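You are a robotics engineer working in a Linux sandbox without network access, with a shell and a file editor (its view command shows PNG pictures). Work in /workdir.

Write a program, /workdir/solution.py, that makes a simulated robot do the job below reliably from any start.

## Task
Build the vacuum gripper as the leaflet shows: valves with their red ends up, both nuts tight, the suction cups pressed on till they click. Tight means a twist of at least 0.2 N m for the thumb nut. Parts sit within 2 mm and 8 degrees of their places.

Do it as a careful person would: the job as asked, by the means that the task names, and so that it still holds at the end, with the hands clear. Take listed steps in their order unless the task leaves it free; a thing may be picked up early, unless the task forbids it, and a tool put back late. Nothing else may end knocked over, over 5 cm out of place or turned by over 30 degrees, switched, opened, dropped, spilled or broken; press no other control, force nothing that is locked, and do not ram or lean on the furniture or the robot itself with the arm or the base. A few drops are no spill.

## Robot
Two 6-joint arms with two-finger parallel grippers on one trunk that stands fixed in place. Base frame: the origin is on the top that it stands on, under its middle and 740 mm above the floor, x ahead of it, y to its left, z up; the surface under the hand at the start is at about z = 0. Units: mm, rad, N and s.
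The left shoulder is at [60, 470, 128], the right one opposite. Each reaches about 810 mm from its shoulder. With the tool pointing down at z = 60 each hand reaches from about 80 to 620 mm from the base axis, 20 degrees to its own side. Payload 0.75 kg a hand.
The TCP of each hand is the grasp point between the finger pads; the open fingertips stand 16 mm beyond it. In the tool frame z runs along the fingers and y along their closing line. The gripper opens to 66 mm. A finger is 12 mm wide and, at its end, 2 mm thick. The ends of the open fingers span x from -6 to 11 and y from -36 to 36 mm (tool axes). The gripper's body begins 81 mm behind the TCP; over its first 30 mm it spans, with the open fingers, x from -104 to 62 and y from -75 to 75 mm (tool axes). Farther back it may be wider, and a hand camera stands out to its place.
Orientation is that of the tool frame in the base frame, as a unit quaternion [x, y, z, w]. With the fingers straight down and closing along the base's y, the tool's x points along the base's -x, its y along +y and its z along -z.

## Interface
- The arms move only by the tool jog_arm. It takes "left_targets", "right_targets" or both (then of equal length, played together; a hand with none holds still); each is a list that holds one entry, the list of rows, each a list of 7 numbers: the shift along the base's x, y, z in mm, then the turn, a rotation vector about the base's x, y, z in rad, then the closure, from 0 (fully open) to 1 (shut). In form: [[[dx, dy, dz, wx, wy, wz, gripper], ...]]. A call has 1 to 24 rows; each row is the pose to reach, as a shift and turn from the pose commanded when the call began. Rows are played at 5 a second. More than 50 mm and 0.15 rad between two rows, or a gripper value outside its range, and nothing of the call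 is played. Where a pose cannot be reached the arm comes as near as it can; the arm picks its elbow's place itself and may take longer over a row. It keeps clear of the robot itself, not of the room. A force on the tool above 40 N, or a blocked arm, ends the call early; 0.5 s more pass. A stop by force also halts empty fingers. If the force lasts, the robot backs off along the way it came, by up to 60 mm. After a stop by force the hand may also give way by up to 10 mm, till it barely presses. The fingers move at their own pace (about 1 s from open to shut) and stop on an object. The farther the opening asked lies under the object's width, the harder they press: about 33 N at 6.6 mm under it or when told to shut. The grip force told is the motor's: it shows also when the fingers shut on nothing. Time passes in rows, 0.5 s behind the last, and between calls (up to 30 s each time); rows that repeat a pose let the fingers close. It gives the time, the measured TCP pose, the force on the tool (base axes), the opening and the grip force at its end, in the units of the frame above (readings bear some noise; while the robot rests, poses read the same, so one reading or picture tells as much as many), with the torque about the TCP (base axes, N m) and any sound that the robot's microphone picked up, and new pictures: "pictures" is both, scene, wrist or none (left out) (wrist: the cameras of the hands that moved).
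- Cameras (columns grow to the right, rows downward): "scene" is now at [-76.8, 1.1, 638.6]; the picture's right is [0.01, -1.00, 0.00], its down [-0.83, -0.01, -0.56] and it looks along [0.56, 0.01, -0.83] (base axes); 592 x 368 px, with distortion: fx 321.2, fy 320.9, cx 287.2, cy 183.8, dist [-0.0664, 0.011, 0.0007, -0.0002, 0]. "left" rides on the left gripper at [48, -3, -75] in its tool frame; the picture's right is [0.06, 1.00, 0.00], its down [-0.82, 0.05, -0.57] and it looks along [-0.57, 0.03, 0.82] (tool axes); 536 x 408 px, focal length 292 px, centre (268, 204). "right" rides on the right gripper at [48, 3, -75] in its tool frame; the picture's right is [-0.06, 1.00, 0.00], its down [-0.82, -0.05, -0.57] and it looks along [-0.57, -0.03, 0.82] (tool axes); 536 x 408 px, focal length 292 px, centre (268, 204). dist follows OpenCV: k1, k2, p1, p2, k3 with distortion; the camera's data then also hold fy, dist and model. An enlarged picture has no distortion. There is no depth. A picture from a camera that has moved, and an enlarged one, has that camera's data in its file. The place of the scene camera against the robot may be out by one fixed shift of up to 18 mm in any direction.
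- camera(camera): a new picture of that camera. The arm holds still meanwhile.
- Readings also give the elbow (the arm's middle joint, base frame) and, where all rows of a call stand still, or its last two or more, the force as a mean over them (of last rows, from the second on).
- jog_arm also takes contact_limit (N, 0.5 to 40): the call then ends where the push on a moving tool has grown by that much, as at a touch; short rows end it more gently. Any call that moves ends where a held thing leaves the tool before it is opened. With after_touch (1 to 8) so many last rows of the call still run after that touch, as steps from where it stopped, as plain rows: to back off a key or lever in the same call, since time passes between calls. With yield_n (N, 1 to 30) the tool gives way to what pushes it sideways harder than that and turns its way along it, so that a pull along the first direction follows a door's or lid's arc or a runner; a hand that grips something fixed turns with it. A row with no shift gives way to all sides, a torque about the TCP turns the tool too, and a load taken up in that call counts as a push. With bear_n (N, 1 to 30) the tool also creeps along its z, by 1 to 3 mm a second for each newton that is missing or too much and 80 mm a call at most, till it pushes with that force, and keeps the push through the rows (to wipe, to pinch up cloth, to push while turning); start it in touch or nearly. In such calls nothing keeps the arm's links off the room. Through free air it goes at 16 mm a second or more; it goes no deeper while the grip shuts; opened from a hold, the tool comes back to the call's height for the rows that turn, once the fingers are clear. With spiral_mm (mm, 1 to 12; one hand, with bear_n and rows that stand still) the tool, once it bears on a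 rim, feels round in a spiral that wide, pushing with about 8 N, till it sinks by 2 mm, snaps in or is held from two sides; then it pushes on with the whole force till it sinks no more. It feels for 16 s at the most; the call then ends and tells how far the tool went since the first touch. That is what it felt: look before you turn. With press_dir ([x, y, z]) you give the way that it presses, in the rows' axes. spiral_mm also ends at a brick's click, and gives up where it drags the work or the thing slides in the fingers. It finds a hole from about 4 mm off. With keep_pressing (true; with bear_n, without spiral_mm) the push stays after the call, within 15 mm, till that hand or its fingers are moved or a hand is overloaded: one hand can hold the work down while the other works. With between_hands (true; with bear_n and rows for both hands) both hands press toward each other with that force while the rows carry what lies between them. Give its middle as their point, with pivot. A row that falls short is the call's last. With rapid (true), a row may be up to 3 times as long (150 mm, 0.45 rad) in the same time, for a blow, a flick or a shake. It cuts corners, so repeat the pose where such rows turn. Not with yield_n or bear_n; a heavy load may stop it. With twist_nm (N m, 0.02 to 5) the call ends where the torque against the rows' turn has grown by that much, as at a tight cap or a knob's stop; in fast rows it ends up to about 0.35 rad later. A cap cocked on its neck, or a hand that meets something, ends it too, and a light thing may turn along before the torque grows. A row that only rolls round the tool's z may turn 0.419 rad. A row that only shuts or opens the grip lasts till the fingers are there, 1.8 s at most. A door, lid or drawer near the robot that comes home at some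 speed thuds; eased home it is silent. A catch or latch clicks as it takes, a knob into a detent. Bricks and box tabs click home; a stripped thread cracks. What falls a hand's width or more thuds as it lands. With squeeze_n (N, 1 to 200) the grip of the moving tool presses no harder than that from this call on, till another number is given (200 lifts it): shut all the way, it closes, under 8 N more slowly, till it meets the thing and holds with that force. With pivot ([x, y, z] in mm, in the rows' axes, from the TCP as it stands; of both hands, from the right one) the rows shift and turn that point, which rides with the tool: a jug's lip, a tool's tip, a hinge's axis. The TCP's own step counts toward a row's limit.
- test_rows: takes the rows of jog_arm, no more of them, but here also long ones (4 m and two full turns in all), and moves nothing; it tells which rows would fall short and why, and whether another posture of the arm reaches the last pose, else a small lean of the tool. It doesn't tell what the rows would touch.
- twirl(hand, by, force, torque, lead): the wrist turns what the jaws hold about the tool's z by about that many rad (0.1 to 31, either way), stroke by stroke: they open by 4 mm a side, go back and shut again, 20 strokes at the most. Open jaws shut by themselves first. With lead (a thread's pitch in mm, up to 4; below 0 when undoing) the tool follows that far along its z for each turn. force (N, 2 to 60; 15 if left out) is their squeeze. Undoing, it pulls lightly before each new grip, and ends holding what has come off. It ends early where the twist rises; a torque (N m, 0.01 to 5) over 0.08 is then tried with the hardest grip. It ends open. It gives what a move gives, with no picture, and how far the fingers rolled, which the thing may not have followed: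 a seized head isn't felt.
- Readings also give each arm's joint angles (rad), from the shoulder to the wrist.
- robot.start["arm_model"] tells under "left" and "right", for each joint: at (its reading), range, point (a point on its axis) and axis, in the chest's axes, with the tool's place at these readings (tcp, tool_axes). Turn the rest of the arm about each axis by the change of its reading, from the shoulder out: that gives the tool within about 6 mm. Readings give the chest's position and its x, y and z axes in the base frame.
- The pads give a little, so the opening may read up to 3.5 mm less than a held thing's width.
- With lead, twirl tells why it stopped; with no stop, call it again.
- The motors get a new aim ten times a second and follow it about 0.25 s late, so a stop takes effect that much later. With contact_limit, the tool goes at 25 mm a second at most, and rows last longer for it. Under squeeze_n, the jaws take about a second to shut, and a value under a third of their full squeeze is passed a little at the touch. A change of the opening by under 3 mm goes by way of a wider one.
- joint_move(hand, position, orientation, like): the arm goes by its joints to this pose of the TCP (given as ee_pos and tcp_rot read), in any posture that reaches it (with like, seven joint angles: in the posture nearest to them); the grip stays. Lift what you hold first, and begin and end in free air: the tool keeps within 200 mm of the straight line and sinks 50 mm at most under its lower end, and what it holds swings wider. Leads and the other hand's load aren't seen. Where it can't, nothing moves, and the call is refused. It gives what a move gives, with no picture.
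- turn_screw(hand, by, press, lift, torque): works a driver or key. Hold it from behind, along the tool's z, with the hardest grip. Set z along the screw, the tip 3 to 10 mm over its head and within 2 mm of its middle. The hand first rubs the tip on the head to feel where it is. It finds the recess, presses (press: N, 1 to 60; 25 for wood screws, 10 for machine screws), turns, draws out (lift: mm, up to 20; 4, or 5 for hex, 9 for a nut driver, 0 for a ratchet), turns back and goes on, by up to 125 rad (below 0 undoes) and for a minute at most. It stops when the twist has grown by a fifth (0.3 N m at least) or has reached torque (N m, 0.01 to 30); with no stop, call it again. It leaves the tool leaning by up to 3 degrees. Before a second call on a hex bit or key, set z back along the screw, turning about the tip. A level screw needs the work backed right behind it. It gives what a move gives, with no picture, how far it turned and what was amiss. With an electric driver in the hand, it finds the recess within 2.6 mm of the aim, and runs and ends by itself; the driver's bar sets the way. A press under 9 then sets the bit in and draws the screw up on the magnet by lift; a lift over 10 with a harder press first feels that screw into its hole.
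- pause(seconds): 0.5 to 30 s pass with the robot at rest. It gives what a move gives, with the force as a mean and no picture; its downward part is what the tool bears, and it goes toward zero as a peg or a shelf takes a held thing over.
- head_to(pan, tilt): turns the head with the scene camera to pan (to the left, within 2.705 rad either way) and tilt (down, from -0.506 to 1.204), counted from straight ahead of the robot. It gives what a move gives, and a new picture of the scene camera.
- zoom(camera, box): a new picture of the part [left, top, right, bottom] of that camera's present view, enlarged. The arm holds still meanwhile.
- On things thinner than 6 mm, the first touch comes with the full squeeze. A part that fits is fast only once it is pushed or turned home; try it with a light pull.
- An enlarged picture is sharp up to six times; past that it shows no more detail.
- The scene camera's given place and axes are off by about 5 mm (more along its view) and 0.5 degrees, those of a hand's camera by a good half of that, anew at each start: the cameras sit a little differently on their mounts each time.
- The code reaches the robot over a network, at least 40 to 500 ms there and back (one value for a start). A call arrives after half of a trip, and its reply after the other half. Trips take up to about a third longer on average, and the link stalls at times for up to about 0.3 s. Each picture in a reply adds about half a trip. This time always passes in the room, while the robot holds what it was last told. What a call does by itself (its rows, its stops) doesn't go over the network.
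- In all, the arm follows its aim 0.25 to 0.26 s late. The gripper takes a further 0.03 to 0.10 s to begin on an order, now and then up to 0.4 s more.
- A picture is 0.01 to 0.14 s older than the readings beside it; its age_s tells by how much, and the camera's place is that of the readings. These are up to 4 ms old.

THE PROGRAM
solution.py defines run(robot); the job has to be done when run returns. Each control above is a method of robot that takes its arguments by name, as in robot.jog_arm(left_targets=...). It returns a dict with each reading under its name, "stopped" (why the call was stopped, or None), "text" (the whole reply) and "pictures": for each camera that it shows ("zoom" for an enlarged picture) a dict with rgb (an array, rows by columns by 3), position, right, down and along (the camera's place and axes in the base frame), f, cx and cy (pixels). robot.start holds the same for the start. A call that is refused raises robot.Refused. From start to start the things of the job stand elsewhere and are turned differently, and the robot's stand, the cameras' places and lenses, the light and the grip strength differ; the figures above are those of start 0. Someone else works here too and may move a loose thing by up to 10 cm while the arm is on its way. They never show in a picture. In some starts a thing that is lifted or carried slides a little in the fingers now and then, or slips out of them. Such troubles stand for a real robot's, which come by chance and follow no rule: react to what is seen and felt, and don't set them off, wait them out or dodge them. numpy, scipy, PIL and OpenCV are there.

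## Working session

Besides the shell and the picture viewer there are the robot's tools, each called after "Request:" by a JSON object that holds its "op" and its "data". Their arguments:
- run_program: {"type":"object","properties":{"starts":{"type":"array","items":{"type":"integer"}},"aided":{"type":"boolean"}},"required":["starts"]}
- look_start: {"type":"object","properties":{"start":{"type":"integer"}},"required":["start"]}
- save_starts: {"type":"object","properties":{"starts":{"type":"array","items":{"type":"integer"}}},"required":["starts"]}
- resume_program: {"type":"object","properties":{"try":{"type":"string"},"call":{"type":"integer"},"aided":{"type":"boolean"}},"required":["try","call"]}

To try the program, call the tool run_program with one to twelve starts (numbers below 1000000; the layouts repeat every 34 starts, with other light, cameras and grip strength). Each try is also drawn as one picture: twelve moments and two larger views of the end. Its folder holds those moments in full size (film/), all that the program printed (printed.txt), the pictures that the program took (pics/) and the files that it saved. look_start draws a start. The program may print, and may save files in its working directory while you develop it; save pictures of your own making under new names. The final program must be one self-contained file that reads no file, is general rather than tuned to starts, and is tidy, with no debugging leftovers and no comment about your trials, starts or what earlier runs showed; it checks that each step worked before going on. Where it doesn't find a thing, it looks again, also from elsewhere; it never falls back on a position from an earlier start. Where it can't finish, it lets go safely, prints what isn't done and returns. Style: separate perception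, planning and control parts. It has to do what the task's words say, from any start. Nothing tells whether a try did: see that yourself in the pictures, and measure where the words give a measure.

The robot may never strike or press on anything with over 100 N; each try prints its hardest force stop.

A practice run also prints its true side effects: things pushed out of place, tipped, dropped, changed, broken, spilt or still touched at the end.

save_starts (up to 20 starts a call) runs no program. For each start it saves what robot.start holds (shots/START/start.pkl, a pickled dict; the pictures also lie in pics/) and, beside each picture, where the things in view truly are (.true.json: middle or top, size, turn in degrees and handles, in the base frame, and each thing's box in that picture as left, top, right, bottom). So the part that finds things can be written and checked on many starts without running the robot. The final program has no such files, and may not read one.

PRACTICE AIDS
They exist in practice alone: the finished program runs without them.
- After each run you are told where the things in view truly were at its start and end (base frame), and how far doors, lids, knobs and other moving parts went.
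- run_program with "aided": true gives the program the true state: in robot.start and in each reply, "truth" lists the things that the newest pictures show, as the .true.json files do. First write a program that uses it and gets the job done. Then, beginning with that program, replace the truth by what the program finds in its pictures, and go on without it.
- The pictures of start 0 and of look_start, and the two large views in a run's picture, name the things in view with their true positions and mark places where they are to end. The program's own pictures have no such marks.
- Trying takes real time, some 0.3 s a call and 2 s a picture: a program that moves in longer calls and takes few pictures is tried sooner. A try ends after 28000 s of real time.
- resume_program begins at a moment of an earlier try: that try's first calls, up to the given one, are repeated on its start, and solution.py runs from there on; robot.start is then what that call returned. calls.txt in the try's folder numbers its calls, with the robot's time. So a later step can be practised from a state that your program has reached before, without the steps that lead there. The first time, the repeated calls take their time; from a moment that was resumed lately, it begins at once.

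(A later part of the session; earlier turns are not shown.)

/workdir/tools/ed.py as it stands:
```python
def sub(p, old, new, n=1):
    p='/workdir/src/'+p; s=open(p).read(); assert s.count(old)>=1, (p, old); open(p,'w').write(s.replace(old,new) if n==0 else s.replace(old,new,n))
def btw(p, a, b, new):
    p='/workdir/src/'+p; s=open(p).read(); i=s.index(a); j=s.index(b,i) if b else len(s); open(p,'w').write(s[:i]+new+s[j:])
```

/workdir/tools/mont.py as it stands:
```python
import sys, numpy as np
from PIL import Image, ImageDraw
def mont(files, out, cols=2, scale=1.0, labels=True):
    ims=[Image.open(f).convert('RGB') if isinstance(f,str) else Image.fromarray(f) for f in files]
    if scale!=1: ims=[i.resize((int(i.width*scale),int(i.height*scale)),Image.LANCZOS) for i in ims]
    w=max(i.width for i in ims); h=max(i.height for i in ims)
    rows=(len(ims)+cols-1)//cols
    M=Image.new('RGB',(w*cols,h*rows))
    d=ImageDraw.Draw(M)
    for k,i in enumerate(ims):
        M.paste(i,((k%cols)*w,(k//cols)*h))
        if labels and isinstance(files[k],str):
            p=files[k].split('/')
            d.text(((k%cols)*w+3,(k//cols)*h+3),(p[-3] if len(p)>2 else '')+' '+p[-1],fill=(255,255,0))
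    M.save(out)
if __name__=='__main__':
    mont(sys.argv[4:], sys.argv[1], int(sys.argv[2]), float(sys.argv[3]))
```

Request:
{"op": "run_program", "data": {"starts": [0,1,2,3,4,6,7,8], "aided": true}}

```text
start 0: the program ran to its end; ended at 864 s after 535 calls; force stops 0; side effects: none; picture: runs/023_start0/film.png
truly, at the start (base frame, mm): gripper housing middle [301.0, 29.0, 24.0], turned -83.0 degrees; check valve middle [500.0, 249.0, 11.0], turned -127.0 degrees; check valve middle [421.0, 37.0, 11.0], turned 100.0 degrees; check valve middle [504.0, 71.0, 11.0], turned -6.0 degrees; check valve middle [72.0, 143.0, 11.0], turned -35.0 degrees; check valve middle [544.0, 243.0, 11.0], turned -18.0 degrees; check valve middle [408.0, 312.0, 11.0], turned 34.0 degrees; filter cartridge middle [480.0, 382.0, 11.0], turned 17.0 degrees; ejector cartridge middle [473.0, 144.0, 11.0], turned -20.0 degrees; fiber gasket middle [272.0, 309.0, 16.0], turned -90.0 degrees; cup plate middle [187.0, -286.0, 24.0], turned 83.0 degrees; thumb nut middle [154.0, 101.0, 10.0], turned -130.0 degrees; thumb nut middle [424.0, 229.0, 10.0], turned -137.0 degrees; large suction cup middle [454.0, -105.0, 18.0], turned -79.0 degrees; large suction cup middle [498.0, 21.0, 18.0], turned -4.0 degrees; large suction cup middle [493.0, -351.0, 18.0], turned -65.0 degrees
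truly, at the end (base frame, mm): gripper housing middle [300.0, 28.0, 24.0], turned -83.0 degrees; cup plate middle [289.0, 26.0, 45.0], turned 97.0 degrees; thumb nut middle [303.0, -77.0, 49.0], turned 34.0 degrees; thumb nut middle [277.0, 131.0, 49.0], turned -21.0 degrees; large suction cup middle [329.0, -37.0, 60.0], turned -72.0 degrees; large suction cup middle [313.0, 98.0, 60.0], turned -17.0 degrees; large suction cup middle [249.0, 90.0, 60.0], turned -12.0 degrees; large suction cup middle [266.0, -45.0, 60.0], turned 83.0 degrees; small suction cup middle [257.0, 22.0, 58.0], turned -46.0 degrees; small suction cup middle [321.0, 30.0, 58.0], turned -107.0 degrees; gasket rest middle [272.0, 309.0, 7.0], turned -90.0 degrees; plate rest middle [242.0, -229.0, 7.0], turned -88.0 degrees
Setback: a thumb nut isn't where it was seen
The gripper is built.

start 1: the program ran to its end; ended at 821 s after 518 calls; force stops 0; side effects: none; picture: runs/023_start1/film.png
truly, at the start (base frame, mm): gripper housing middle [290.0, -40.0, 24.0], turned -90.0 degrees; check valve middle [139.0, 215.0, 11.0], turned -73.0 degrees; check valve middle [493.0, 141.0, 11.0], turned 61.0 degrees; check valve middle [457.0, 253.0, 11.0], turned -97.0 degrees; check valve middle [441.0, 121.0, 11.0], turned -138.0 degrees; check valve middle [513.0, -124.0, 11.0], turned 161.0 degrees; check valve middle [406.0, 90.0, 11.0], turned 14.0 degrees; filter cartridge middle [430.0, 321.0, 11.0], turned -108.0 degrees; ejector cartridge middle [412.0, 212.0, 11.0], turned 55.0 degrees; fiber gasket middle [291.0, 255.0, 16.0], turned -94.0 degrees; cup plate middle [344.0, -346.0, 26.0], turned -96.0 degrees; thumb nut middle [456.0, -36.0, 10.0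], turned -131.0 degrees; thumb nut middle [130.0, -45.0, 10.0], turned -171.0 degrees; large suction cup middle [400.0, 33.0, 18.0], turned 171.0 degrees; large suction cup middle [140.0, -262.0, 18.0], turned 141.0 degrees; large suction cup middle [429.0, -164.0, 18.0], turned 86.0 degrees
truly, at the end (base frame, mm): gripper housing middle [289.0, -40.0, 24.0], turned -90.0 degrees; fiber gasket middle [279.0, -40.0, 32.0], turned -91.0 degrees; cup plate middle [278.0, -40.0, 45.0], turned -91.0 degrees; thumb nut middle [278.0, -145.0, 49.0], turned 20.0 degrees; thumb nut middle [279.0, 65.0, 49.0], turned -7.0 degrees; large suction cup middle [311.0, 27.0, 60.0], turned 141.0 degrees; large suction cup middle [245.0, -108.0, 60.0], turned 142.0 degrees; large suction cup middle [309.0, -109.0, 60.0], turned 71.0 degrees; large suction cup middle [247.0, 28.0, 60.0], turned -78.0 degrees; small suction cup middle [246.0, -40.0, 58.0], turned -57.0 degrees; small suction cup middle [310.0, -41.0, 58.0], turned 159.0 degrees; plate rest middle [317.0, -368.0, 7.0], turned -78.0 degrees; gasket rest middle [291.0, 255.0, 7.0], turned -94.0 degrees
Setback: the left arm was stopped: stopped in row 1 (left hand): the held thing left the tool; the commanded pose is now the measured one
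Setback: a gasket has slipped out of the left hand
The gripper is built.

start 2: the program ran to its end; ended at 605 s after 374 calls; force stops 0; side effects: none; picture: runs/023_start2/film.png
truly, at the start (base frame, mm): gripper housing middle [277.0, -30.0, 24.0], turned -90.0 degrees; check valve middle [502.0, 9.0, 11.0], turned 70.0 degrees; check valve middle [399.0, 183.0, 11.0], turned 162.0 degrees; check valve middle [433.0, 221.0, 11.0], turned -59.0 degrees; check valve middle [374.0, 259.0, 11.0], turned 151.0 degrees; check valve middle [464.0, -12.0, 11.0], turned 107.0 degrees; check valve middle [514.0, 267.0, 11.0], turned -123.0 degrees; filter cartridge middle [334.0, 122.0, 11.0], turned 92.0 degrees; ejector cartridge middle [399.0, -33.0, 11.0], turned 0.0 degrees; fiber gasket middle [209.0, 267.0, 16.0], turned -70.0 degrees; cup plate middle [140.0, -280.0, 22.0], turned 5.0 degrees; thumb nut middle [453.0, 84.0, 10.0], turned 58.0 degrees; thumb nut middle [390.0, -323.0, 10.0], turned -11.0 degrees; large suction cup middle [480.0, -192.0, 18.0], turned 169.0 degrees; large suction cup middle [371.0, -203.0, 18.0], turned 122.0 degrees; large suction cup middle [495.0, -258.0, 18.0], turned 14.0 degrees
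truly, at the end (base frame, mm): gripper housing middle [277.0, -30.0, 24.0], turned -90.0 degrees; check valve middle [299.0, -98.0, 17.0], turned 85.0 degrees; check valve middle [236.0, -30.0, 17.0], turned -150.0 degrees; check valve middle [299.0, 38.0, 17.0], turned -178.0 degrees; filter cartridge middle [268.0, 7.0, 17.0], turned 121.0 degrees; ejector cartridge middle [267.0, -68.0, 17.0], turned -90.0 degrees; fiber gasket middle [267.0, -30.0, 32.0], turned -90.0 degrees; cup plate middle [267.0, -30.0, 45.0], turned 90.0 degrees; thumb nut middle [453.0, 84.0, 10.0], turned 58.0 degrees; thumb nut middle [390.0, -323.0, 10.0], turned -11.0 degrees; large suction cup middle [480.0, -192.0, 18.0], turned 169.0 degrees; large suction cup middle [371.0, -203.0, 18.0], turned 122.0 degrees; large suction cup middle [495.0, -258.0, 18.0], turned 14.0 degrees; large suction cup middle [469.0, -368.0, 18.0], turned 152.0 degrees; small suction cup middle [627.0, -336.0, 16.0], turned 132.0 degrees; small suction cup middle [333.0, -317.0, 16.0], turned 92.0 degrees
Setback: a thumb nut isn't where it was seen
Setback: a thumb nut isn't where it was seen
Setback: a thumb nut isn't where it was seen
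Setback: a thumb nut isn't where it was seen
Setback: a thumb nut isn't where it was seen
Setback: a thumb nut isn't where it was seen
Setback: a thumb nut isn't where it was seen
Setback: a thumb nut isn't where it was seen
Not done: thumb nut, thumb nut, large cup, large cup, large cup, large cup, small cup, small cup

start 3: the program ran to its end; ended at 760 s after 524 calls; force stops 0; side effects: none; picture: runs/023_start3/film.png
truly, at the start (base frame, mm): gripper housing middle [290.0, 60.0, 24.0], turned -90.0 degrees; check valve middle [487.0, 44.0, 11.0], turned 173.0 degrees; check valve middle [519.0, 416.0, 11.0], turned 14.0 degrees; check valve middle [464.0, 224.0, 11.0], turned 86.0 degrees; check valve middle [439.0, 46.0, 11.0], turned -104.0 degrees; check valve middle [474.0, 320.0, 11.0], turned 32.0 degrees; check valve middle [402.0, 197.0, 11.0], turned 97.0 degrees; filter cartridge middle [385.0, 264.0, 11.0], turned 58.0 degrees; ejector cartridge middle [376.0, 333.0, 11.0], turned -139.0 degrees; fiber gasket middle [218.0, 345.0, 16.0], turned -74.0 degrees; cup plate middle [179.0, -252.0, 26.0], turned -114.0 degrees; thumb nut middle [546.0, 356.0, 10.0], turned 128.0 degrees; thumb nut middle [407.0, 124.0, 10.0], turned 125.0 degrees; large suction cup middle [144.0, 109.0, 18.0], turned 31.0 degrees; large suction cup middle [425.0, -262.0, 18.0], turned 81.0 degrees; large suction cup middle [406.0, -116.0, 18.0], turned -177.0 degrees
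truly, at the end (base frame, mm): gripper housing middle [288.0, 63.0, 24.0], turned -91.0 degrees; fiber gasket middle [278.0, 63.0, 32.0], turned 89.0 degrees; cup plate middle [277.0, 64.0, 45.0], turned -91.0 degrees; thumb nut middle [276.0, -42.0, 49.0], turned -128.0 degrees; thumb nut middle [279.0, 168.0, 49.0], turned -113.0 degrees; large suction cup middle [310.0, 131.0, 60.0], turned 60.0 degrees; large suction cup middle [309.0, -5.0, 60.0], turned 110.0 degrees; large suction cup middle [245.0, -4.0, 60.0], turned -177.0 degrees; large suction cup middle [246.0, 132.0, 60.0], turned 109.0 degrees; small suction cup middle [245.0, 64.0, 58.0], turned -145.0 degrees; small suction cup middle [309.0, 63.0, 58.0], turned 59.0 degrees; gasket rest middle [219.0, 342.0, 7.0], turned -74.0 degrees; plate rest middle [217.0, -248.0, 7.0], turned -91.0 degrees
Setback: a valve isn't where it was seen
The gripper is built.

start 4: the program ran to its end; ended at 1398 s after 755 calls; force stops 0; side effects: none; picture: runs/023_start4/film.png
truly, at the start (base frame, mm): gripper housing middle [201.0, -1.0, 24.0], turned 177.0 degrees; check valve middle [372.0, -24.0, 11.0], turned 55.0 degrees; check valve middle [357.0, 114.0, 11.0], turned 91.0 degrees; check valve middle [458.0, 142.0, 11.0], turned 95.0 degrees; check valve middle [359.0, 244.0, 11.0], turned 136.0 degrees; check valve middle [479.0, 25.0, 11.0], turned 80.0 degrees; check valve middle [459.0, 259.0, 11.0], turned -36.0 degrees; filter cartridge middle [322.0, 157.0, 11.0], turned -31.0 degrees; ejector cartridge middle [483.0, 334.0, 11.0], turned 53.0 degrees; fiber gasket middle [175.0, 244.0, 16.0], turned -91.0 degrees; cup plate middle [304.0, -305.0, 26.0],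 turned -91.0 degrees; thumb nut middle [490.0, -65.0, 10.0], turned 78.0 degrees; thumb nut middle [497.0, -215.0, 10.0], turned -27.0 degrees; large suction cup middle [484.0, -344.0, 18.0], turned 78.0 degrees; large suction cup middle [138.0, -263.0, 18.0], turned 62.0 degrees; large suction cup middle [416.0, -342.0, 18.0], turned -82.0 degrees
truly, at the end (base frame, mm): 
Setback: the left arm was stopped: stopped in row 2 (left hand): the held thing left the tool; the commanded pose is now the measured one
Setback: a gasket has slipped out of the left hand
Setback: the fingers don't get hold of a thumb nut
Setback: a thumb nut isn't where it was seen
Setback: a thumb nut isn't where it was seen
Setback: a thumb nut isn't where it was seen
Setback: a thumb nut isn't where it was seen
Setback: a thumb nut is nowhere to be seen
Setback: a thumb nut isn't where it was seen
Setback: a thumb nut isn't where it was seen
Setback: a thumb nut isn't where it was seen
Setback: a thumb nut isn't where it was seen
Not done: thumb nut, large cup, large cup, large cup, large cup, small cup, small cup

start 6: the program ran to its end; ended at 1283 s after 582 calls; force stops 0; side effects: none; picture: runs/023_start6/film.png
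truly, at the start (base frame, mm): gripper housing middle [245.0, -42.0, 24.0], turned 65.0 degrees; check valve middle [394.0, -141.0, 11.0], turned 81.0 degrees; check valve middle [128.0, 188.0, 11.0], turned 27.0 degrees; check valve middle [439.0, 223.0, 11.0], turned -104.0 degrees; check valve middle [476.0, -21.0, 11.0], turned 103.0 degrees; check valve middle [403.0, 92.0, 11.0], turned -32.0 degrees; check valve middle [512.0, 173.0, 11.0], turned 126.0 degrees; filter cartridge middle [440.0, 347.0, 11.0], turned 150.0 degrees; ejector cartridge middle [392.0, 207.0, 11.0], turned 94.0 degrees; fiber gasket middle [288.0, 240.0, 16.0], turned -92.0 degrees; cup plate middle [322.0, -348.0, 26.0], turned -77.0 degrees; thumb nut middle [495.0, 27.0, 10.0], turned 135.0 degrees; thumb nut middle [386.0, 161.0, 10.0], turned -18.0 degrees; large suction cup middle [469.0, -343.0, 18.0], turned -83.0 degrees; large suction cup middle [403.0, -1.0, 18.0], turned -3.0 degrees; large suction cup middle [425.0, -68.0, 18.0], turned 5.0 degrees
truly, at the end (base frame, mm): gripper housing middle [245.0, -42.0, 24.0], turned 64.0 degrees; fiber gasket middle [255.0, -46.0, 32.0], turned -116.0 degrees; cup plate middle [255.0, -46.0, 45.0], turned -116.0 degrees; thumb nut middle [209.0, -141.0, 49.0], turned -107.0 degrees; thumb nut middle [262.0, 117.0, 14.0], turned 10.0 degrees; large suction cup middle [469.0, -343.0, 18.0], turned -83.0 degrees; large suction cup middle [403.0, -1.0, 18.0], turned -3.0 degrees; large suction cup middle [425.0, -68.0, 18.0], turned 5.0 degrees; large suction cup middle [464.0, -410.0, 18.0], turned 109.0 degrees; small suction cup middle [173.0, -305.0, 16.0], turned 107.0 degrees; small suction cup middle [533.0, -329.0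, 16.0], turned 47.0 degrees; plate rest middle [322.0, -348.0, 7.0], turned -77.0 degrees; gasket rest middle [288.0, 240.0, 7.0], turned -92.0 degrees
Setback: a filter isn't where it was seen
Setback: a filter isn't where it was seen
Setback: a filter isn't where it was seen
Setback: a thumb nut isn't where it was seen
Setback: a thumb nut isn't where it was seen
Setback: a thumb nut isn't where it was seen
Setback: a nut hasn't gone down its stud
Setback: no hand can take the thumb nut where it is
Setback: a thumb nut isn't where it was seen
Setback: a thumb nut isn't where it was seen
Setback: a thumb nut isn't where it was seen
Setback: a thumb nut isn't where it was seen
Setback: a thumb nut isn't where it was seen
Setback: a thumb nut isn't where it was seen
Setback: a thumb nut isn't where it was seen
Not done: thumb nut, large cup, large cup, large cup, large cup, small cup, small cup

start 7: the program ran to its end; ended at 902 s after 562 calls; force stops 0; side effects: none; picture: runs/023_start7/film.png
truly, at the start (base frame, mm): gripper housing middle [263.0, -39.0, 24.0], turned -108.0 degrees; check valve middle [408.0, 229.0, 11.0], turned 21.0 degrees; check valve middle [449.0, 100.0, 11.0], turned 92.0 degrees; check valve middle [401.0, 35.0, 11.0], turned 21.0 degrees; check valve middle [434.0, 165.0, 11.0], turned -124.0 degrees; check valve middle [442.0, 35.0, 11.0], turned -125.0 degrees; check valve middle [480.0, 214.0, 11.0], turned -129.0 degrees; filter cartridge middle [581.0, 298.0, 11.0], turned -121.0 degrees; ejector cartridge middle [429.0, 348.0, 11.0], turned -150.0 degrees; fiber gasket middle [285.0, 245.0, 16.0], turned -90.0 degrees; cup plate middle [299.0, -417.0, 26.0], turned 123.0 degrees; thumb nut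 middle [124.0, 107.0, 10.0], turned -117.0 degrees; thumb nut middle [482.0, -22.0, 10.0], turned 177.0 degrees; large suction cup middle [470.0, -167.0, 18.0], turned 0.0 degrees; large suction cup middle [482.0, -290.0, 18.0], turned 179.0 degrees; large suction cup middle [482.0, -85.0, 18.0], turned 46.0 degrees
truly, at the end (base frame, mm): gripper housing middle [261.0, -39.0, 24.0], turned -108.0 degrees; fiber gasket middle [252.0, -37.0, 32.0], turned -108.0 degrees; cup plate middle [251.0, -37.0, 45.0], turned -108.0 degrees; thumb nut middle [284.0, 63.0, 49.0], turned 36.0 degrees; thumb nut middle [219.0, -136.0, 49.0], turned -58.0 degrees; large suction cup middle [199.0, -92.0, 60.0], turned 13.0 degrees; large suction cup middle [260.0, -112.0, 60.0], turned -168.0 degrees; large suction cup middle [302.0, 18.0, 60.0], turned 58.0 degrees; large suction cup middle [241.0, 38.0, 60.0], turned 128.0 degrees; small suction cup middle [281.0, -47.0, 58.0], turned -165.0 degrees; small suction cup middle [220.0, -27.0, 58.0], turned 110.0 degrees; plate rest middle [301.0, -321.0, 7.0], turned -85.0 degrees; gasket rest middle [285.0, 245.0, 7.0], turned -90.0 degrees
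Setback: no hand can take the gasket where it is
Setback: no hand can take the gasket where it is
Setback: no hand can take the gasket where it is
Setback: no hand can take the gasket where it is
Setback: no hand can take the gasket where it is
The gripper is built.

start 8: the program ran to its end; ended at 846 s after 556 calls; force stops 0; side effects: none; picture: runs/023_start8/film.png
truly, at the start (base frame, mm): gripper housing middle [204.0, -43.0, 24.0], turned 115.0 degrees; check valve middle [531.0, 307.0, 11.0], turned 41.0 degrees; check valve middle [388.0, 89.0, 11.0], turned 16.0 degrees; check valve middle [375.0, -53.0, 11.0], turned -158.0 degrees; check valve middle [465.0, 189.0, 11.0], turned -41.0 degrees; check valve middle [417.0, 0.0, 11.0], turned 51.0 degrees; check valve middle [349.0, -125.0, 11.0], turned -119.0 degrees; filter cartridge middle [429.0, 47.0, 11.0], turned 97.0 degrees; ejector cartridge middle [325.0, 157.0, 11.0], turned -36.0 degrees; fiber gasket middle [196.0, 269.0, 16.0], turned -108.0 degrees; cup plate middle [235.0, -340.0, 26.0], turned -98.0 degrees; thumb nut middle [510.0, -17.0, 10.0], turned -92.0 degrees; thumb nut middle [428.0, 245.0, 10.0], turned -167.0 degrees; large suction cup middle [389.0, -352.0, 18.0], turned -104.0 degrees; large suction cup middle [446.0, -88.0, 18.0], turned 53.0 degrees; large suction cup middle [465.0, -191.0, 18.0], turned -25.0 degrees
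truly, at the end (base frame, mm): gripper housing middle [204.0, -40.0, 24.0], turned 114.0 degrees; fiber gasket middle [213.0, -36.0, 32.0], turned -66.0 degrees; cup plate middle [213.0, -36.0, 45.0], turned -66.0 degrees; thumb nut middle [256.0, -132.0, 49.0], turned 19.0 degrees; thumb nut middle [171.0, 60.0, 49.0], turned -73.0 degrees; large suction cup middle [211.0, -111.0, 60.0], turned -66.0 degrees; large suction cup middle [215.0, 39.0, 60.0], turned 71.0 degrees; large suction cup middle [270.0, -85.0, 60.0], turned -17.0 degrees; large suction cup middle [157.0, 14.0, 60.0], turned 151.0 degrees; small suction cup middle [184.0, -49.0, 58.0], turned -99.0 degrees; small suction cup middle [243.0, -23.0, 58.0], turned 145.0 degrees; plate rest middle [233.0, -341.0, 7.0], turned -97.0 degrees; gasket rest middle [196.0, 269.0, 7.0], turned -108.0 degrees
Setback: the right arm was stopped: stopped in row 13 (right hand): the held thing left the tool; the commanded pose is now the measured one
Setback: a cup plate has slipped out of the right hand
The gripper is built.
```

```bash
cd /workdir
cat > tools/lg.sh <<'E'
#!/bin/bash
# lg.sh run from to [grep -v pattern]
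awk -v a=$2 -v b=$3 '{n=substr($2,2)+0} n>=a && n<=b' /workdir/runs/$1/log.txt | grep -v "${4:-lower\|back \|forth\|assembly\|refined\|pull \|in seat}" | sed 's/^ *[0-9.]* //; s/  */ /g' | cut -c1-${5:-170}
E
chmod +x tools/lg.sh; for s in 0 2 4 6; do echo == $s; grep -B1 "SETBACK" runs/023_start$s/log.txt | grep -v "^--" | sed 's/^ *[0-9.]* //; s/  */ /g' | cut -c1-130 | head -24; done; ls runs/023_start[0246]/*missing*
```

```text
== 0
#281 [jog_arm] None right hand out of reach, approached as far as the arm can: row 16 (row 16: the arm would meet the robot's body
#282 SETBACK a thumb nut isn't where it was seen []
== 2
#308 [jog_arm] None right hand out of reach, approached as far as the arm can: row 12 (row 12: the arm would meet the robot's body
#309 SETBACK a thumb nut isn't where it was seen []
#317 [jog_arm] None right hand out of reach, approached as far as the arm can: row 14 (row 14: the arm would meet the robot's body
#318 SETBACK a thumb nut isn't where it was seen []
#326 [jog_arm] None right hand out of reach, approached as far as the arm can: row 14 (row 14: the arm would meet the robot's body
#327 SETBACK a thumb nut isn't where it was seen []
#335 [jog_arm] None right hand out of reach, approached as far as the arm can: row 14 (row 14: the arm would meet the robot's body
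#336 SETBACK a thumb nut isn't where it was seen []
#344 [jog_arm] None right hand out of reach, approached as far as the arm can: row 14 (row 14: the arm would meet the robot's body
#345 SETBACK a thumb nut isn't where it was seen []
#353 [jog_arm] None right hand out of reach, approached as far as the arm can: row 14 (row 14: the arm would meet the robot's body
#354 SETBACK a thumb nut isn't where it was seen []
#362 [jog_arm] None right hand out of reach, approached as far as the arm can: row 14 (row 14: the arm would meet the robot's body
#363 SETBACK a thumb nut isn't where it was seen []
#371 [jog_arm] None right hand out of reach, approached as far as the arm can: row 14 (row 14: the arm would meet the robot's body
#372 SETBACK a thumb nut isn't where it was seen []
== 4
#205 [jog_arm] stopped in row 2 (left hand): the held thing left the tool; the commanded pose is now the measured one stopped in r
#205 SETBACK the left arm was stopped: stopped in row 2 (left hand): the held thing left the tool; the commanded pose is now the m
#314 seen [ 3.35 2.58 -0.37 -0. -0. -0. ] upright 0.71
#321 SETBACK the fingers don't get hold of a thumb nut []
#330 [jog_arm] None right hand out of reach, approached as far as the arm can: row 17 (row 17: the arm would meet the robot's body
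#331 SETBACK a thumb nut isn't where it was seen []
#501 [jog_arm] None left hand out of reach, approached as far as the arm can: row 10 (row 10: the arm would meet the robot's body;
#502 SETBACK a thumb nut isn't where it was seen []
#534 [jog_arm] None left hand out of reach, approached as far as the arm can: row 14 (row 14: the arm would meet the robot's body;
#535 SETBACK a thumb nut isn't where it was seen []
#567 [jog_arm] None left hand out of reach, approached as far as the arm can: row 14 (row 14: the arm would meet the robot's body;
#568 SETBACK a thumb nut isn't where it was seen []
#574 survey lar97 lar97 lar91 lar90 sma79 sma74 2 4
#624 SETBACK a thumb nut is nowhere to be seen []
#655 [jog_arm] None left hand out of reach, approached as far as the arm can: row 14 (row 14: the arm would meet the robot's body;
#656 SETBACK a thumb nut isn't where it was seen []
#688 [jog_arm] None left hand out of reach, approached as far as the arm can: row 14 (row 14: the arm would meet the robot's body;
#689 SETBACK a thumb nut isn't where it was seen []
#719 [jog_arm] None left hand out of reach, approached as far as the arm can: row 14 (row 14: the arm would meet the robot's body;
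#720 SETBACK a thumb nut isn't where it was seen []
#752 [jog_arm] None left hand out of reach, approached as far as the arm can: row 14 (row 14: the arm would meet the robot's body;
#753 SETBACK a thumb nut isn't where it was seen []
== 6
#52 FETCH filter left tilt 16 24.8 upright [440. 347. 11.] seat [-38. 0.]
#54 SETBACK a filter isn't where it was seen []
#59 FETCH filter left tilt 16 24.8 upright [440. 347. 11.] seat [-38. 0.]
#61 SETBACK a filter isn't where it was seen []
#66 FETCH filter left tilt 16 24.8 upright [440. 347. 11.] seat [-38. 0.]
#68 SETBACK a filter isn't where it was seen []
#266 FETCH thumb nut left tilt 24 27 upright [491. 26. 10.] seat [-105. 0.]
#269 SETBACK a thumb nut isn't where it was seen []
#274 FETCH thumb nut left tilt 24 27 upright [491. 26. 10.] seat [-105. 0.]
#276 SETBACK a thumb nut isn't where it was seen []
#281 FETCH thumb nut left tilt 24 27 upright [491. 26. 10.] seat [-105. 0.]
#283 SETBACK a thumb nut isn't where it was seen []
#327 back [2.47 0.12 5.07] lean 0.1
#328 SETBACK a nut hasn't gone down its stud [('thumb nut', [262.0, 117.0, 14.0], 90)]
#392 seated True ('thumb nut', [1.8, 0.4, 0.0], 0)
#392 SETBACK no hand can take the thumb nut where it is [('thumb nut', [262.0, 117.0, 14.0], 90)]
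#399 FETCH thumb nut left tilt 0 27 upright [259. 118. 10.] seat [105. 0.]
#401 SETBACK a thumb nut isn't where it was seen [('thumb nut', [262.0, 117.0, 14.0], 90)]
#425 [jog_arm] None right hand out of reach, approached as far as the arm can: row 15 (row 15: the arm would meet the robot's body
#426 SETBACK a thumb nut isn't where it was seen [('thumb nut', [262.0, 117.0, 14.0], 90)]
#457 [jog_arm] None right hand out of reach, approached as far as the arm can: row 14 (row 14: the arm would meet the robot's body
#458 SETBACK a thumb nut isn't where it was seen [('thumb nut', [262.0, 117.0, 14.0], 90)]
#488 [jog_arm] None right hand out of reach, approached as far as the arm can: row 10 (row 10: the arm would meet the robot's body
#489 SETBACK a thumb nut isn't where it was seen [('thumb nut', [262.0, 117.0, 14.0], 90)]
runs/023_start0/o_0282_missing_thumb_nut.jpg
runs/023_start2/o_0309_missing_thumb_nut.jpg
runs/023_start2/o_0318_missing_thumb_nut.jpg
runs/023_start2/o_0327_missing_thumb_nut.jpg
runs/023_start2/o_0336_missing_thumb_nut.jpg
runs/023_start2/o_0345_missing_thumb_nut.jpg
runs/023_start2/o_0354_missing_thumb_nut.jpg
runs/023_start2/o_0363_missing_thumb_nut.jpg
runs/023_start2/o_0372_missing_thumb_nut.jpg
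runs/023_start4/o_0331_missing_thumb_nut.jpg
runs/023_start4/o_0502_missing_thumb_nut.jpg
runs/023_start4/o_0535_missing_thumb_nut.jpg
runs/023_start4/o_0568_missing_thumb_nut.jpg
runs/023_start4/o_0656_missing_thumb_nut.jpg
runs/023_start4/o_0689_missing_thumb_nut.jpg
runs/023_start4/o_0720_missing_thumb_nut.jpg
runs/023_start4/o_0753_missing_thumb_nut.jpg
runs/023_start6/o_0054_missing_filter.jpg
runs/023_start6/o_0061_missing_filter.jpg
runs/023_start6/o_0068_missing_filter.jpg
runs/023_start6/o_0269_missing_thumb_nut.jpg
runs/023_start6/o_0276_missing_thumb_nut.jpg
runs/023_start6/o_0283_missing_thumb_nut.jpg
runs/023_start6/o_0401_missing_thumb_nut.jpg
runs/023_start6/o_0426_missing_thumb_nut.jpg
runs/023_start6/o_0458_missing_thumb_nut.jpg
runs/023_start6/o_0489_missing_thumb_nut.jpg
runs/023_start6/o_0520_missing_thumb_nut.jpg
runs/023_start6/o_0551_missing_thumb_nut.jpg
runs/023_start6/o_0580_missing_thumb_nut.jpg
```

```bash
cd /workdir && grep -h "out of reach" runs/023_start2/log.txt | head -1; for s in 0 1 2 3 4 6 7 8; do echo $s $(grep -c "out of reach" runs/023_start$s/log.txt); done; tools/lg.sh 023_start2 300 309 | cut -c1-150; tools/lg.sh 023_start4 300 335 | cut -c1-150; python tools/mont.py v/a.png 3 0.8 runs/023_start2/o_0314_survey.jpg runs/023_start4/o_03[23]*survey.jpg 2>/dev/null; python tools/mont.py v/b.png 3 0.8 runs/023_start2/o_0309_missing* runs/023_start4/o_0314_sight* runs/023_start4/o_0331_missing* runs/023_start6/o_0054_missing* runs/023_start6/o_0269_missing* runs/023_start6/o_0401_missing*; ls runs/023_start[24]/*survey*
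```

```text
 466.7 #308    [jog_arm] None right hand out of reach, approached as far as the arm can: row 12 (row 12: the arm would meet the robot's body; short by 8.0 mm and 0.0 rad)
0 1
1 0
2 8
3 0
4 8
6 6
7 0
8 0
#306 seated True ('cup plate', [-2.6, 3.1, 0.0], 0)
#306 FETCH thumb nut right tilt 16 27 upright [ -52. -431. 10.] seat [105. 0.]
#308 [jog_arm] None right hand out of reach, approached as far as the arm can: row 12 (row 12: the arm would meet the robot's body; short by 8.0 mm an
#309 SETBACK a thumb nut isn't where it was seen []
#302 held thumb nut [-1.51 0.07 -0.48] [-0. 11.09 -0. ] 58 75
#302 DELIVER thumb nut bench [215. 175. 0.] lean 0 tool 3 3
#304 held thumb nut [-0.83 0.07 -1.22] [ 0. 10.46 -0. ] 62 75
#304 DELIVER thumb nut bench [215. 175. 0.] lean 0 tool 8 4
#306 held thumb nut [ 0.06 0.03 -0.18] [ 0. -0.13 -0. ] 62 75
#312 FETCH thumb nut left tilt 0 27 upright [215. 175. 10.] seat [-105. 0.]
#314 seen [ 3.35 2.58 -0.37 -0. -0. -0. ] upright 0.71
#321 SETBACK the fingers don't get hold of a thumb nut []
#327 survey thu81 thu(lying)69 lar97 lar97 lar91 lar91 sma79 sma75 2 4
#330 [jog_arm] None right hand out of reach, approached as far as the arm can: row 17 (row 17: the arm would meet the robot's body; short by 9.0 mm an
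#331 SETBACK a thumb nut isn't where it was seen []
runs/023_start2/o_0033_survey.jpg
runs/023_start2/o_0315_survey.jpg
runs/023_start2/o_0324_survey.jpg
runs/023_start2/o_0333_survey.jpg
runs/023_start2/o_0342_survey.jpg
runs/023_start2/o_0351_survey.jpg
runs/023_start2/o_0360_survey.jpg
runs/023_start2/o_0369_survey.jpg
runs/023_start4/o_0033_survey.jpg
runs/023_start4/o_0211_survey.jpg
runs/023_start4/o_0327_survey.jpg
runs/023_start4/o_0338_survey.jpg
runs/023_start4/o_0508_survey.jpg
runs/023_start4/o_0541_survey.jpg
runs/023_start4/o_0574_survey.jpg
runs/023_start4/o_0629_survey.jpg
runs/023_start4/o_0662_survey.jpg
runs/023_start4/o_0695_survey.jpg
runs/023_start4/o_0726_survey.jpg
```

View /workdir/v/b.png

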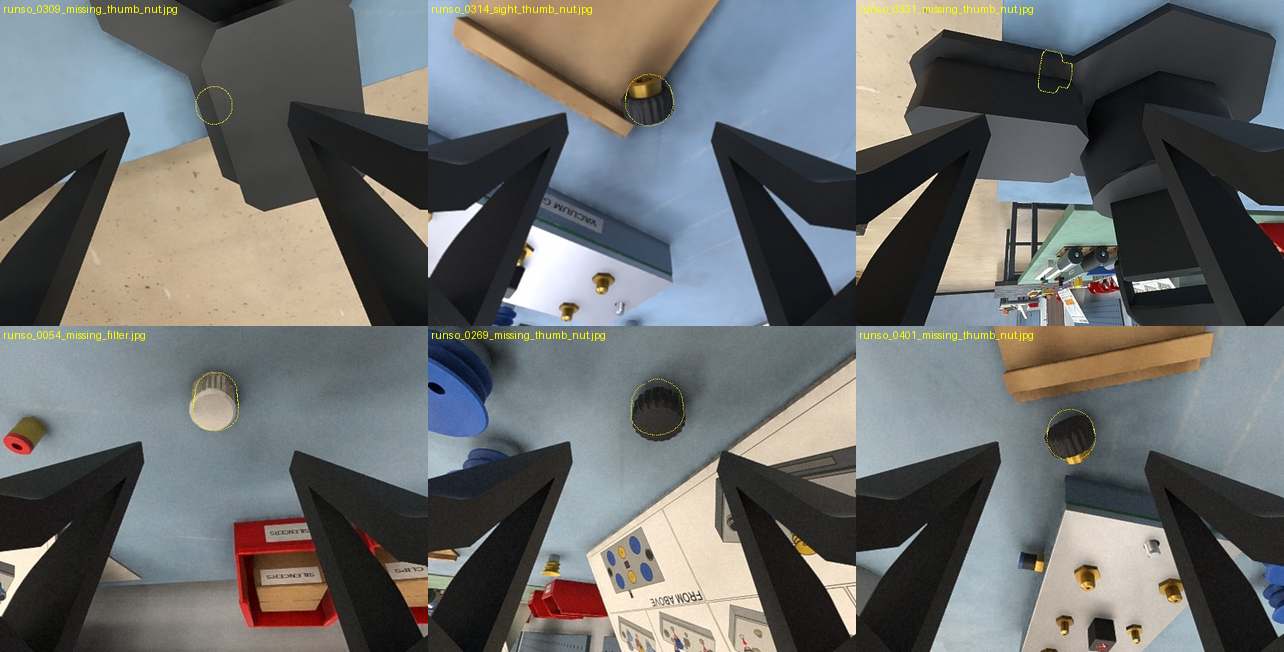

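```bash
cd /workdir && tools/lg.sh 023_start6 284 334 "assembly\|refined" | cut -c1-150; echo; tools/lg.sh 023_start7 150 240 | grep -A12 -m1 "SETBACK" | cut -c1-150; for s in 1 4 8; do grep -B5 -A7 -m1 "left the tool" runs/023_start$s/log.txt | grep -v "assembly\|refined\|SETBACK" | sed 's/^ *//; s/  */ /g' | cut -c1-130; echo; done;  python tools/mont.py v/a.png 4 0.65 runs/023_start4/o_0{298,300,302,304,306}_held* runs/023_start6/o_03[012]*held_th*; ls runs/023_start4/o_0[23]*held_th*
```

```text
#288 survey thu92 thu90 lar95 lar94 lar90 lar89 sma87 sma72 3 4
#288 FETCH thumb nut left tilt 24 27 upright [491. 26. 10.] seat [-105. 0.]
#290 seen [ 1.59 -1.26 0.51 -0.01 -0.01 0. ] upright 1.0
#299 gripped 25.8 [ 0.47 0.08 -0.23]
#299 DELIVER thumb nut bench [115. 25. 0.] lean 0 tool 24 1
#301 held thumb nut [-0.04 0.03 0.13] [-0. -1.9 0. ] 65 66
#303 lower [1.77 0. 9.11] [0.4, -0.3, 2.6] 25.8 0
#304 lower [-0.85 0.35 6.01] [-0.4, -0.8, 2.0] 25.8 0
#305 lower [-1.18 0.72 2.58] [-0.6, -0.9, 2.3] 25.8 0
#306 lower [0.8 0.34 0.29] [0.4, 0.2, 2.7] 25.8 0
#307 lower [ 1.19 -1.54 0.17] [0.8, 1.2, 6.8] 25.8 1
#309 FETCH thumb nut left tilt 0 27 upright [382. 159. 10.] seat [105. 0.]
#311 seen [ 1.22 0.62 0.37 0. -0. 0. ] upright 1.0
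#317 gripped 25.8 [-0.1 0.32 -0.08]
#317 DELIVER thumb nut seat [298. 48. 39.] lean 0 tool 0 1
#320 held thumb nut [-0.01 0.02 -0.6 ] [-0. -0.28 -0. ] 54 57
#324 nut set [ 0.91 -0.21 8.5 ] [0.2, -1.8, 2.2] -2.4 2.4
#327 back [2.47 0.12 5.07] lean 0.1
#328 SETBACK a nut hasn't gone down its stud [('thumb nut', [262.0, 117.0, 14.0], 90)]

#189 SETBACK no hand can take the gasket where it is []
#194 survey gas98 cup79 thu93 thu89 lar92 lar92 lar89 lar86 sma77 sma74 1 4
#194 SETBACK no hand can take the gasket where it is []
#198 survey gas97 cup79 thu93 thu92 lar93 lar91 lar89 lar86 sma78 sma74 1 4
#198 SETBACK no hand can take the gasket where it is []
#202 survey gas98 cup78 thu93 thu93 lar93 lar92 lar89 lar86 sma78 sma74 1 4
#202 SETBACK no hand can take the gasket where it is []
#206 survey gas98 cup78 thu93 thu92 lar92 lar92 lar90 lar86 sma78 sma73 1 4
#206 SETBACK no hand can take the gasket where it is []
#210 survey gas98 cup98 thu94 thu92 lar92 lar92 lar89 lar87 sma78 sma73 1 4
#210 FETCH gasket left tilt 0 20 upright [285. 247. 14.] seat [0. 0.]
#212 seen [ 1.69 -0.58 2.64 0.07 0.1 0.12] upright 0.98
#215 gripped 19.7 [ 0.06 -0.24 -0.03]
324.1 #204 seen [0.47 0.64 1.85 0.16 0.2 0.11] upright 0.96
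329.3 #208 gripped 19.6 [-1.15 -0.58 -0.07]
330.7 #210 DELIVER gasket bench [290. 256. 14.] lean 0 tool 8 1
331.9 #211 [jog_arm] stopped in row 1 (left hand): the held thing left the tool; the commanded pose is now the measured one stoppe
331.9 #211 LOST gasket [290.89 255.71 57.2 ]
336.2 #217 survey gas96 cup93 thu91 thu90 lar97 lar93 lar93 lar90 sma75 sma73 1 4
336.2 #217 FETCH gasket left tilt 8 20 upright [289. 257. 14.] seat [0. 0.]
342.6 #219 seen [0.47 0.5 1.86 0.14 0.12 0.16] upright 0.97
346.9 #222 gripped 19.6 [-0.15 0.34 0.02]

279.7 #199 seen [ 0.09 -0.48 1.05 -0.23 0.04 0.02] upright 0.97
284.0 #202 gripped 19.6 [-0.33 -0.01 -0.04]
285.4 #204 DELIVER gasket seat [199. 11. 30.] lean 0 tool 0 1
286.6 #205 [jog_arm] stopped in row 2 (left hand): the held thing left the tool; the commanded pose is now the measured one stoppe
286.6 #205 LOST gasket [175.15 244.29 63.64]
291.4 #211 survey gas98 cup99 thu80 thu74 lar98 lar97 lar91 lar91 sma79 sma74 0 4
291.4 #211 FETCH gasket left tilt 0 20 upright [171. 247. 16.] seat [0. 0.]
298.5 #213 seen [-0.09 -0.83 1.14 -0.25 0.03 0.08] upright 0.97
303.9 #217 gripped 19.6 [-0.84 0.59 0.09]

363.6 #246 seen [ 3.63 -0.32 2.53 -0.22 0.21 -0.26] upright 0.95
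367.5 #249 gripped 21.7 [ 0.2 0.37 -0.06]
368.9 #251 DELIVER cup plate seat [217. -38. 33.] lean 0 tool 0 1
372.2 #252 [jog_arm] stopped in row 13 (right hand): the held thing left the tool; the commanded pose is now the measured one stop
372.2 #252 LOST cup plate [ 275.9 -194.44 112.73]
376.9 #258 survey cup95 thu79 thu77 lar92 lar92 lar90 lar88 sma70 sma53 2 4
376.9 #258 FETCH cup plate right tilt 0 22 upright [ 302. -293. 23.] seat [0. 0.]
382.2 #260 seen [ 4.42 -0.78 1.15 -0.44 0.61 -0.28] upright 0.96
385.8 #263 gripped 21.7 [-0.47 0.1 0.05]

runs/023_start4/o_0278_held_thumb_nut.jpg
runs/023_start4/o_0299_held_thumb_nut.jpg
runs/023_start4/o_0302_held_thumb_nut.jpg
runs/023_start4/o_0304_held_thumb_nut.jpg
runs/023_start4/o_0306_held_thumb_nut.jpg
runs/023_start4/o_0346_held_thumb_nut.jpg
runs/023_start4/o_0371_held_thumb_nut.jpgTraceback (most recent call last):
  File "/workdir/tools/mont.py", line 17, in <module>
    mont(sys.argv[4:], sys.argv[1], int(sys.argv[2]), float(sys.argv[3]))
    ~~~~^^^^^^^^^^^^^^^^^^^^^^^^^^^^^^^^^^^^^^^^^^^^^^^^^^^^^^^^^^^^^^^^^
  File "/workdir/tools/mont.py", line 4, in mont
    ims=[Image.open(f).convert('RGB') if isinstance(f,str) else Image.fromarray(f) for f in files]
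         ~~~~~~~~~~^^^
    fp = builtins.open(filename, "rb")
FileNotFoundError: [Errno 2] No such file or directory: 'runs/023_start4/o_0298_held*'
```

```bash
cd /workdir && tools/lg.sh 023_start4 268 300 "assembly\|refined" | cut -c1-130; tools/lg.sh 023_start1 196 212 | cut -c1-130; python tools/mont.py v/a.png 4 0.65 runs/023_start4/o_0{278,299,302,306}_held* runs/023_start6/o_0320_held_th* runs/023_start6/o_0320_assembly*; python tools/mont.py v/b.png 2 0.5 runs/023_start2/o_0315_survey.jpg runs/023_start7/o_0194_survey.jpg runs/023_start4/o_0327_survey.jpg runs/023_start6/o_0334_survey.jpg 2>&1 | tail -1; ls runs/023_start6/*survey*
```

```text
#268 lower [ 0.25 0.14 -1.18] [0.1, 0.5, -3.8] 21.7 0
#271 in seat [ 0.2 0.19 -2.07 -0.01 -0.27 0.11] 192 200
#271 seated True ('cup plate', [1.6, -2.2, 0.0], 0)
#271 FETCH thumb nut right tilt 24 27 upright [488. -60. 10.] seat [105. 0.]
#273 seen [-1.13 -0.25 0.62 0. -0.01 -0.01] upright 1.0
#276 gripped 26.2 [-1.08 -0.64 -0.04]
#276 DELIVER thumb nut bench [190. 150. 0.] lean 0 tool 24 1
#278 held thumb nut [-2.04 -0.14 -1.3 ] [ 0.01 -3.1 -0. ] 67 68
#283 lower [ 0.61 0.26 13.39] [0.1, 0.9, 5.5] 26.2 1
#285 FETCH thumb nut left tilt 0 27 upright [190. 150. 10.] seat [-105. 0.]
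#288 seen [-31.79 -24.98 0.06 0. 0. 0. ] upright 0.79
#288 FETCH thumb nut left tilt 0 27 upright [158. 125. 10.] seat [-105. 0.]
#290 seen [-0.14 0.67 0.24 -0. 0. 0. ] upright 0.76
#296 gripped 28.3 [ 0.69 -0.54 -0.14]
#296 DELIVER thumb nut seat [303. 6. 39.] lean 0 tool 0 1
#299 held thumb nut [-3.63 -0.03 3.97] [ -0. -13.82 -0. ] 69 84
#299 DELIVER thumb nut bench [215. 175. 0.] lean 0 tool 14 2
#201 seated True ('check val', [3.5, -0.4, 0.0], 0)
#201 FETCH gasket left tilt 8 20 upright [289. 256. 14.] seat [0. 0.]
#204 seen [0.47 0.64 1.85 0.16 0.2 0.11] upright 0.96
#208 gripped 19.6 [-1.15 -0.58 -0.07]
#210 DELIVER gasket bench [290. 256. 14.] lean 0 tool 8 1
#211 [jog_arm] stopped in row 1 (left hand): the held thing left the tool; the commanded pose is now the measured one stopped in r
#211 SETBACK the left arm was stopped: stopped in row 1 (left hand): the held thing left the tool; the commanded pose is now the m
#211 LOST gasket [290.89 255.71 57.2 ]
FileNotFoundError: [Errno 2] No such file or directory: 'runs/023_start6/o_0334_survey.jpg'
runs/023_start6/o_0033_survey.jpg
runs/023_start6/o_0059_survey.jpg
runs/023_start6/o_0066_survey.jpg
runs/023_start6/o_0073_survey.jpg
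runs/023_start6/o_0274_survey.jpg
runs/023_start6/o_0281_survey.jpg
runs/023_start6/o_0288_survey.jpg
runs/023_start6/o_0335_survey.jpg
runs/023_start6/o_0397_survey.jpg
runs/023_start6/o_0407_survey.jpg
runs/023_start6/o_0433_survey.jpg
runs/023_start6/o_0464_survey.jpg
runs/023_start6/o_0495_survey.jpg
runs/023_start6/o_0526_survey.jpg
runs/023_start6/o_0557_survey.jpg
```

View /workdir/v/a.png

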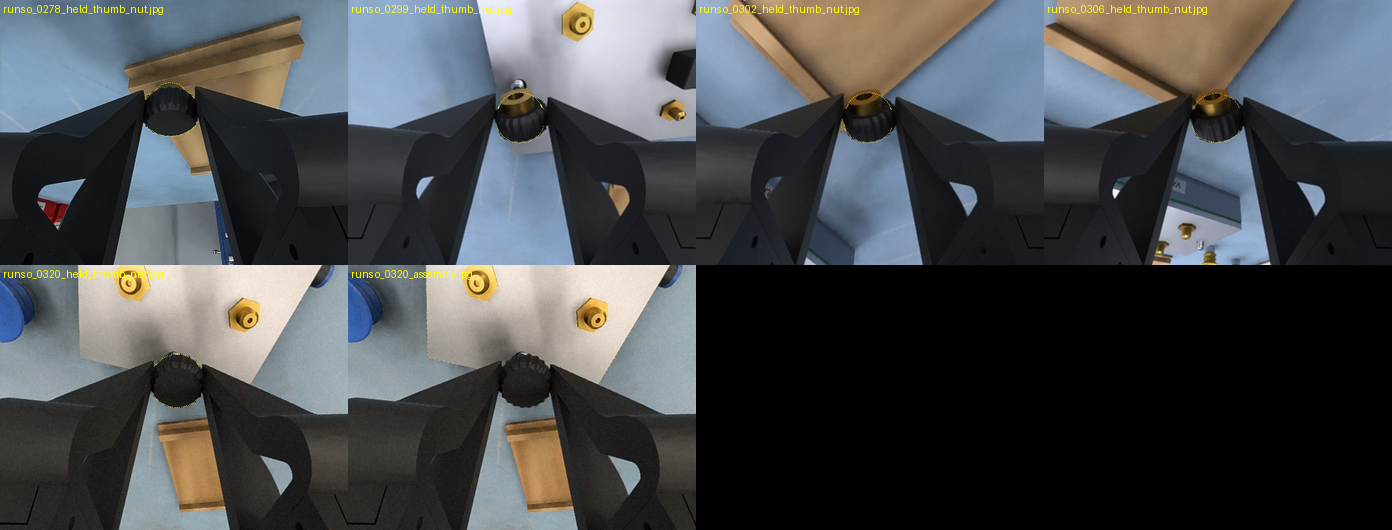

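```bash
cd /workdir && python tools/mont.py v/b.png 2 0.62 runs/023_start2/o_0315_survey.jpg runs/023_start7/o_0194_survey.jpg runs/023_start4/o_0327_survey.jpg runs/023_start6/o_0397_survey.jpg; grep -h -A1 "nut set" runs/023*/log.txt | grep -v "^--" | sed 's/^ *[0-9.]* //; s/  */ /g' | paste - - | cut -c1-150;  grep -h "tighten\|RECHECK" runs/023*/log.txt | sed 's/^ *[0-9.]* //; s/  */ /g'
```

```text
#301 nut set [0.44 0.29 7.35] [1.4, 1.1, 9.6] -2.4 2.4	#304 back [-0.22 1.8 3.4 ] lean 0.1
#358 nut set [-0.3 0.55 7.39] [-0.6, 0.6, 9.7] -2.4 2.4	#361 back [-0.27 -1.41 3.77] lean 0.6
#301 nut set [-0.14 0.51 6.98] [-0.6, -0.9, 4.5] -2.4 2.4	#304 back [ 0.59 -0.71 3.92] lean 0.6
#356 nut set [0.45 0.15 6.81] [1.6, 1.3, 6.2] -2.4 2.4	#359 back [1.5 0.18 2.28] lean 0.7
#290 nut set [-0.32 -0.02 8.35] [-0.1, 1.3, 6.2] -2.4 2.4	#293 back [-1.94 -0.63 -4.55] lean 1.2
#346 nut set [0.66 0.55 8.06] [-2.1, 3.1, 9.5] -2.4 2.4	#349 back [ 0.84 -0.02 2.56] lean 0.8
#373 nut set [1.23 0.66 7.35] [0.6, 1.8, 9.2] -2.4 -0.8	#376 back [ 1.47 -0.93 5.14] lean 1.2
#324 nut set [ 0.91 -0.21 8.5 ] [0.2, -1.8, 2.2] -2.4 2.4	#327 back [2.47 0.12 5.07] lean 0.1
#349 nut set [0.41 0. 6.94] [-0.1, -2.3, 7.5] -2.4 2.4	#352 back [2.07 3.12 1.74] lean 0.8
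#310 nut set [0.55 0.79 8.23] [-0.3, 1.2, 11.7] -2.4 2.4	#313 back [ 0.37 -1.23 3.32] lean 0.9
#370 nut set [0.31 0.07 7.57] [0.8, -0.8, 7.5] -2.4 2.4	#373 back [0.16 1.66 2.88] lean 0.5
#319 nut set [-0.38 -0.4 7.19] [0.3, -1.4, 8.7] -2.4 2.4	#322 back [0.02 0.15 3.28] lean 0.9
#373 nut set [-0.07 -0.74 6.4 ] [0.1, -1.0, 6.6] -2.4 2.4	#376 back [1. 2.14 2.56] lean 0.6
#342 tighten [0. 0.19 0.24 0.24 0.29 0.35 0.41] 0.02
#401 tighten [0. 0.17 0.11 0.04 0.22 0.26 0.34 0.37] 0.03
#404 RECHECK
#421 tighten [0. 0.33 0.26 0.22 0.1 0.08 0.2 0.35 0.41] 0.04
#339 tighten [0. 0.3 0.34 0.4 ] 0.04
#396 tighten [0. 0.16 0.24 0.29 0.37 0.44] 0.04
#399 RECHECK
#408 tighten [0. 0.25 0.4 0.5 ] 0.04
#331 tighten [0. 0.12 0.03 0.16 0.22 0.25 0.26 0.31 0.42] 0.02
#389 tighten [0. 0.21 0.21 0.17 0.11 0.23 0.27 0.36 0.36] 0.05
#392 RECHECK
#403 tighten [0. 0.36 0.48] 0.04
#477 tighten [0. 0.24 0.3 0.39 0.4 ] 0.01
#389 tighten [0. 0.11 0.02 0.1 0.26 0.26 0.34 0.36] 0.05
#349 tighten [0. 0.11 0.13 0.25 0.25 0.32 0.34] 0.04
#411 tighten [0. 0.27 0.21 0.17 0.09 0.11 0.27 0.29 0.34 0.39] 0.03
#414 RECHECK
#428 tighten [0. 0.27 0.19 0.18 0.13 0.05 0.18 0.3 0.43] 0.04
#358 tighten [0. 0.27 0.32 0.26 0.17 0.34 0.36] 0.02
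#410 tighten [0. 0.2 0.25 0.33 0.38] 0.05
#413 RECHECK
#422 tighten [0. 0.29 0.35 0.37] 0.04
```

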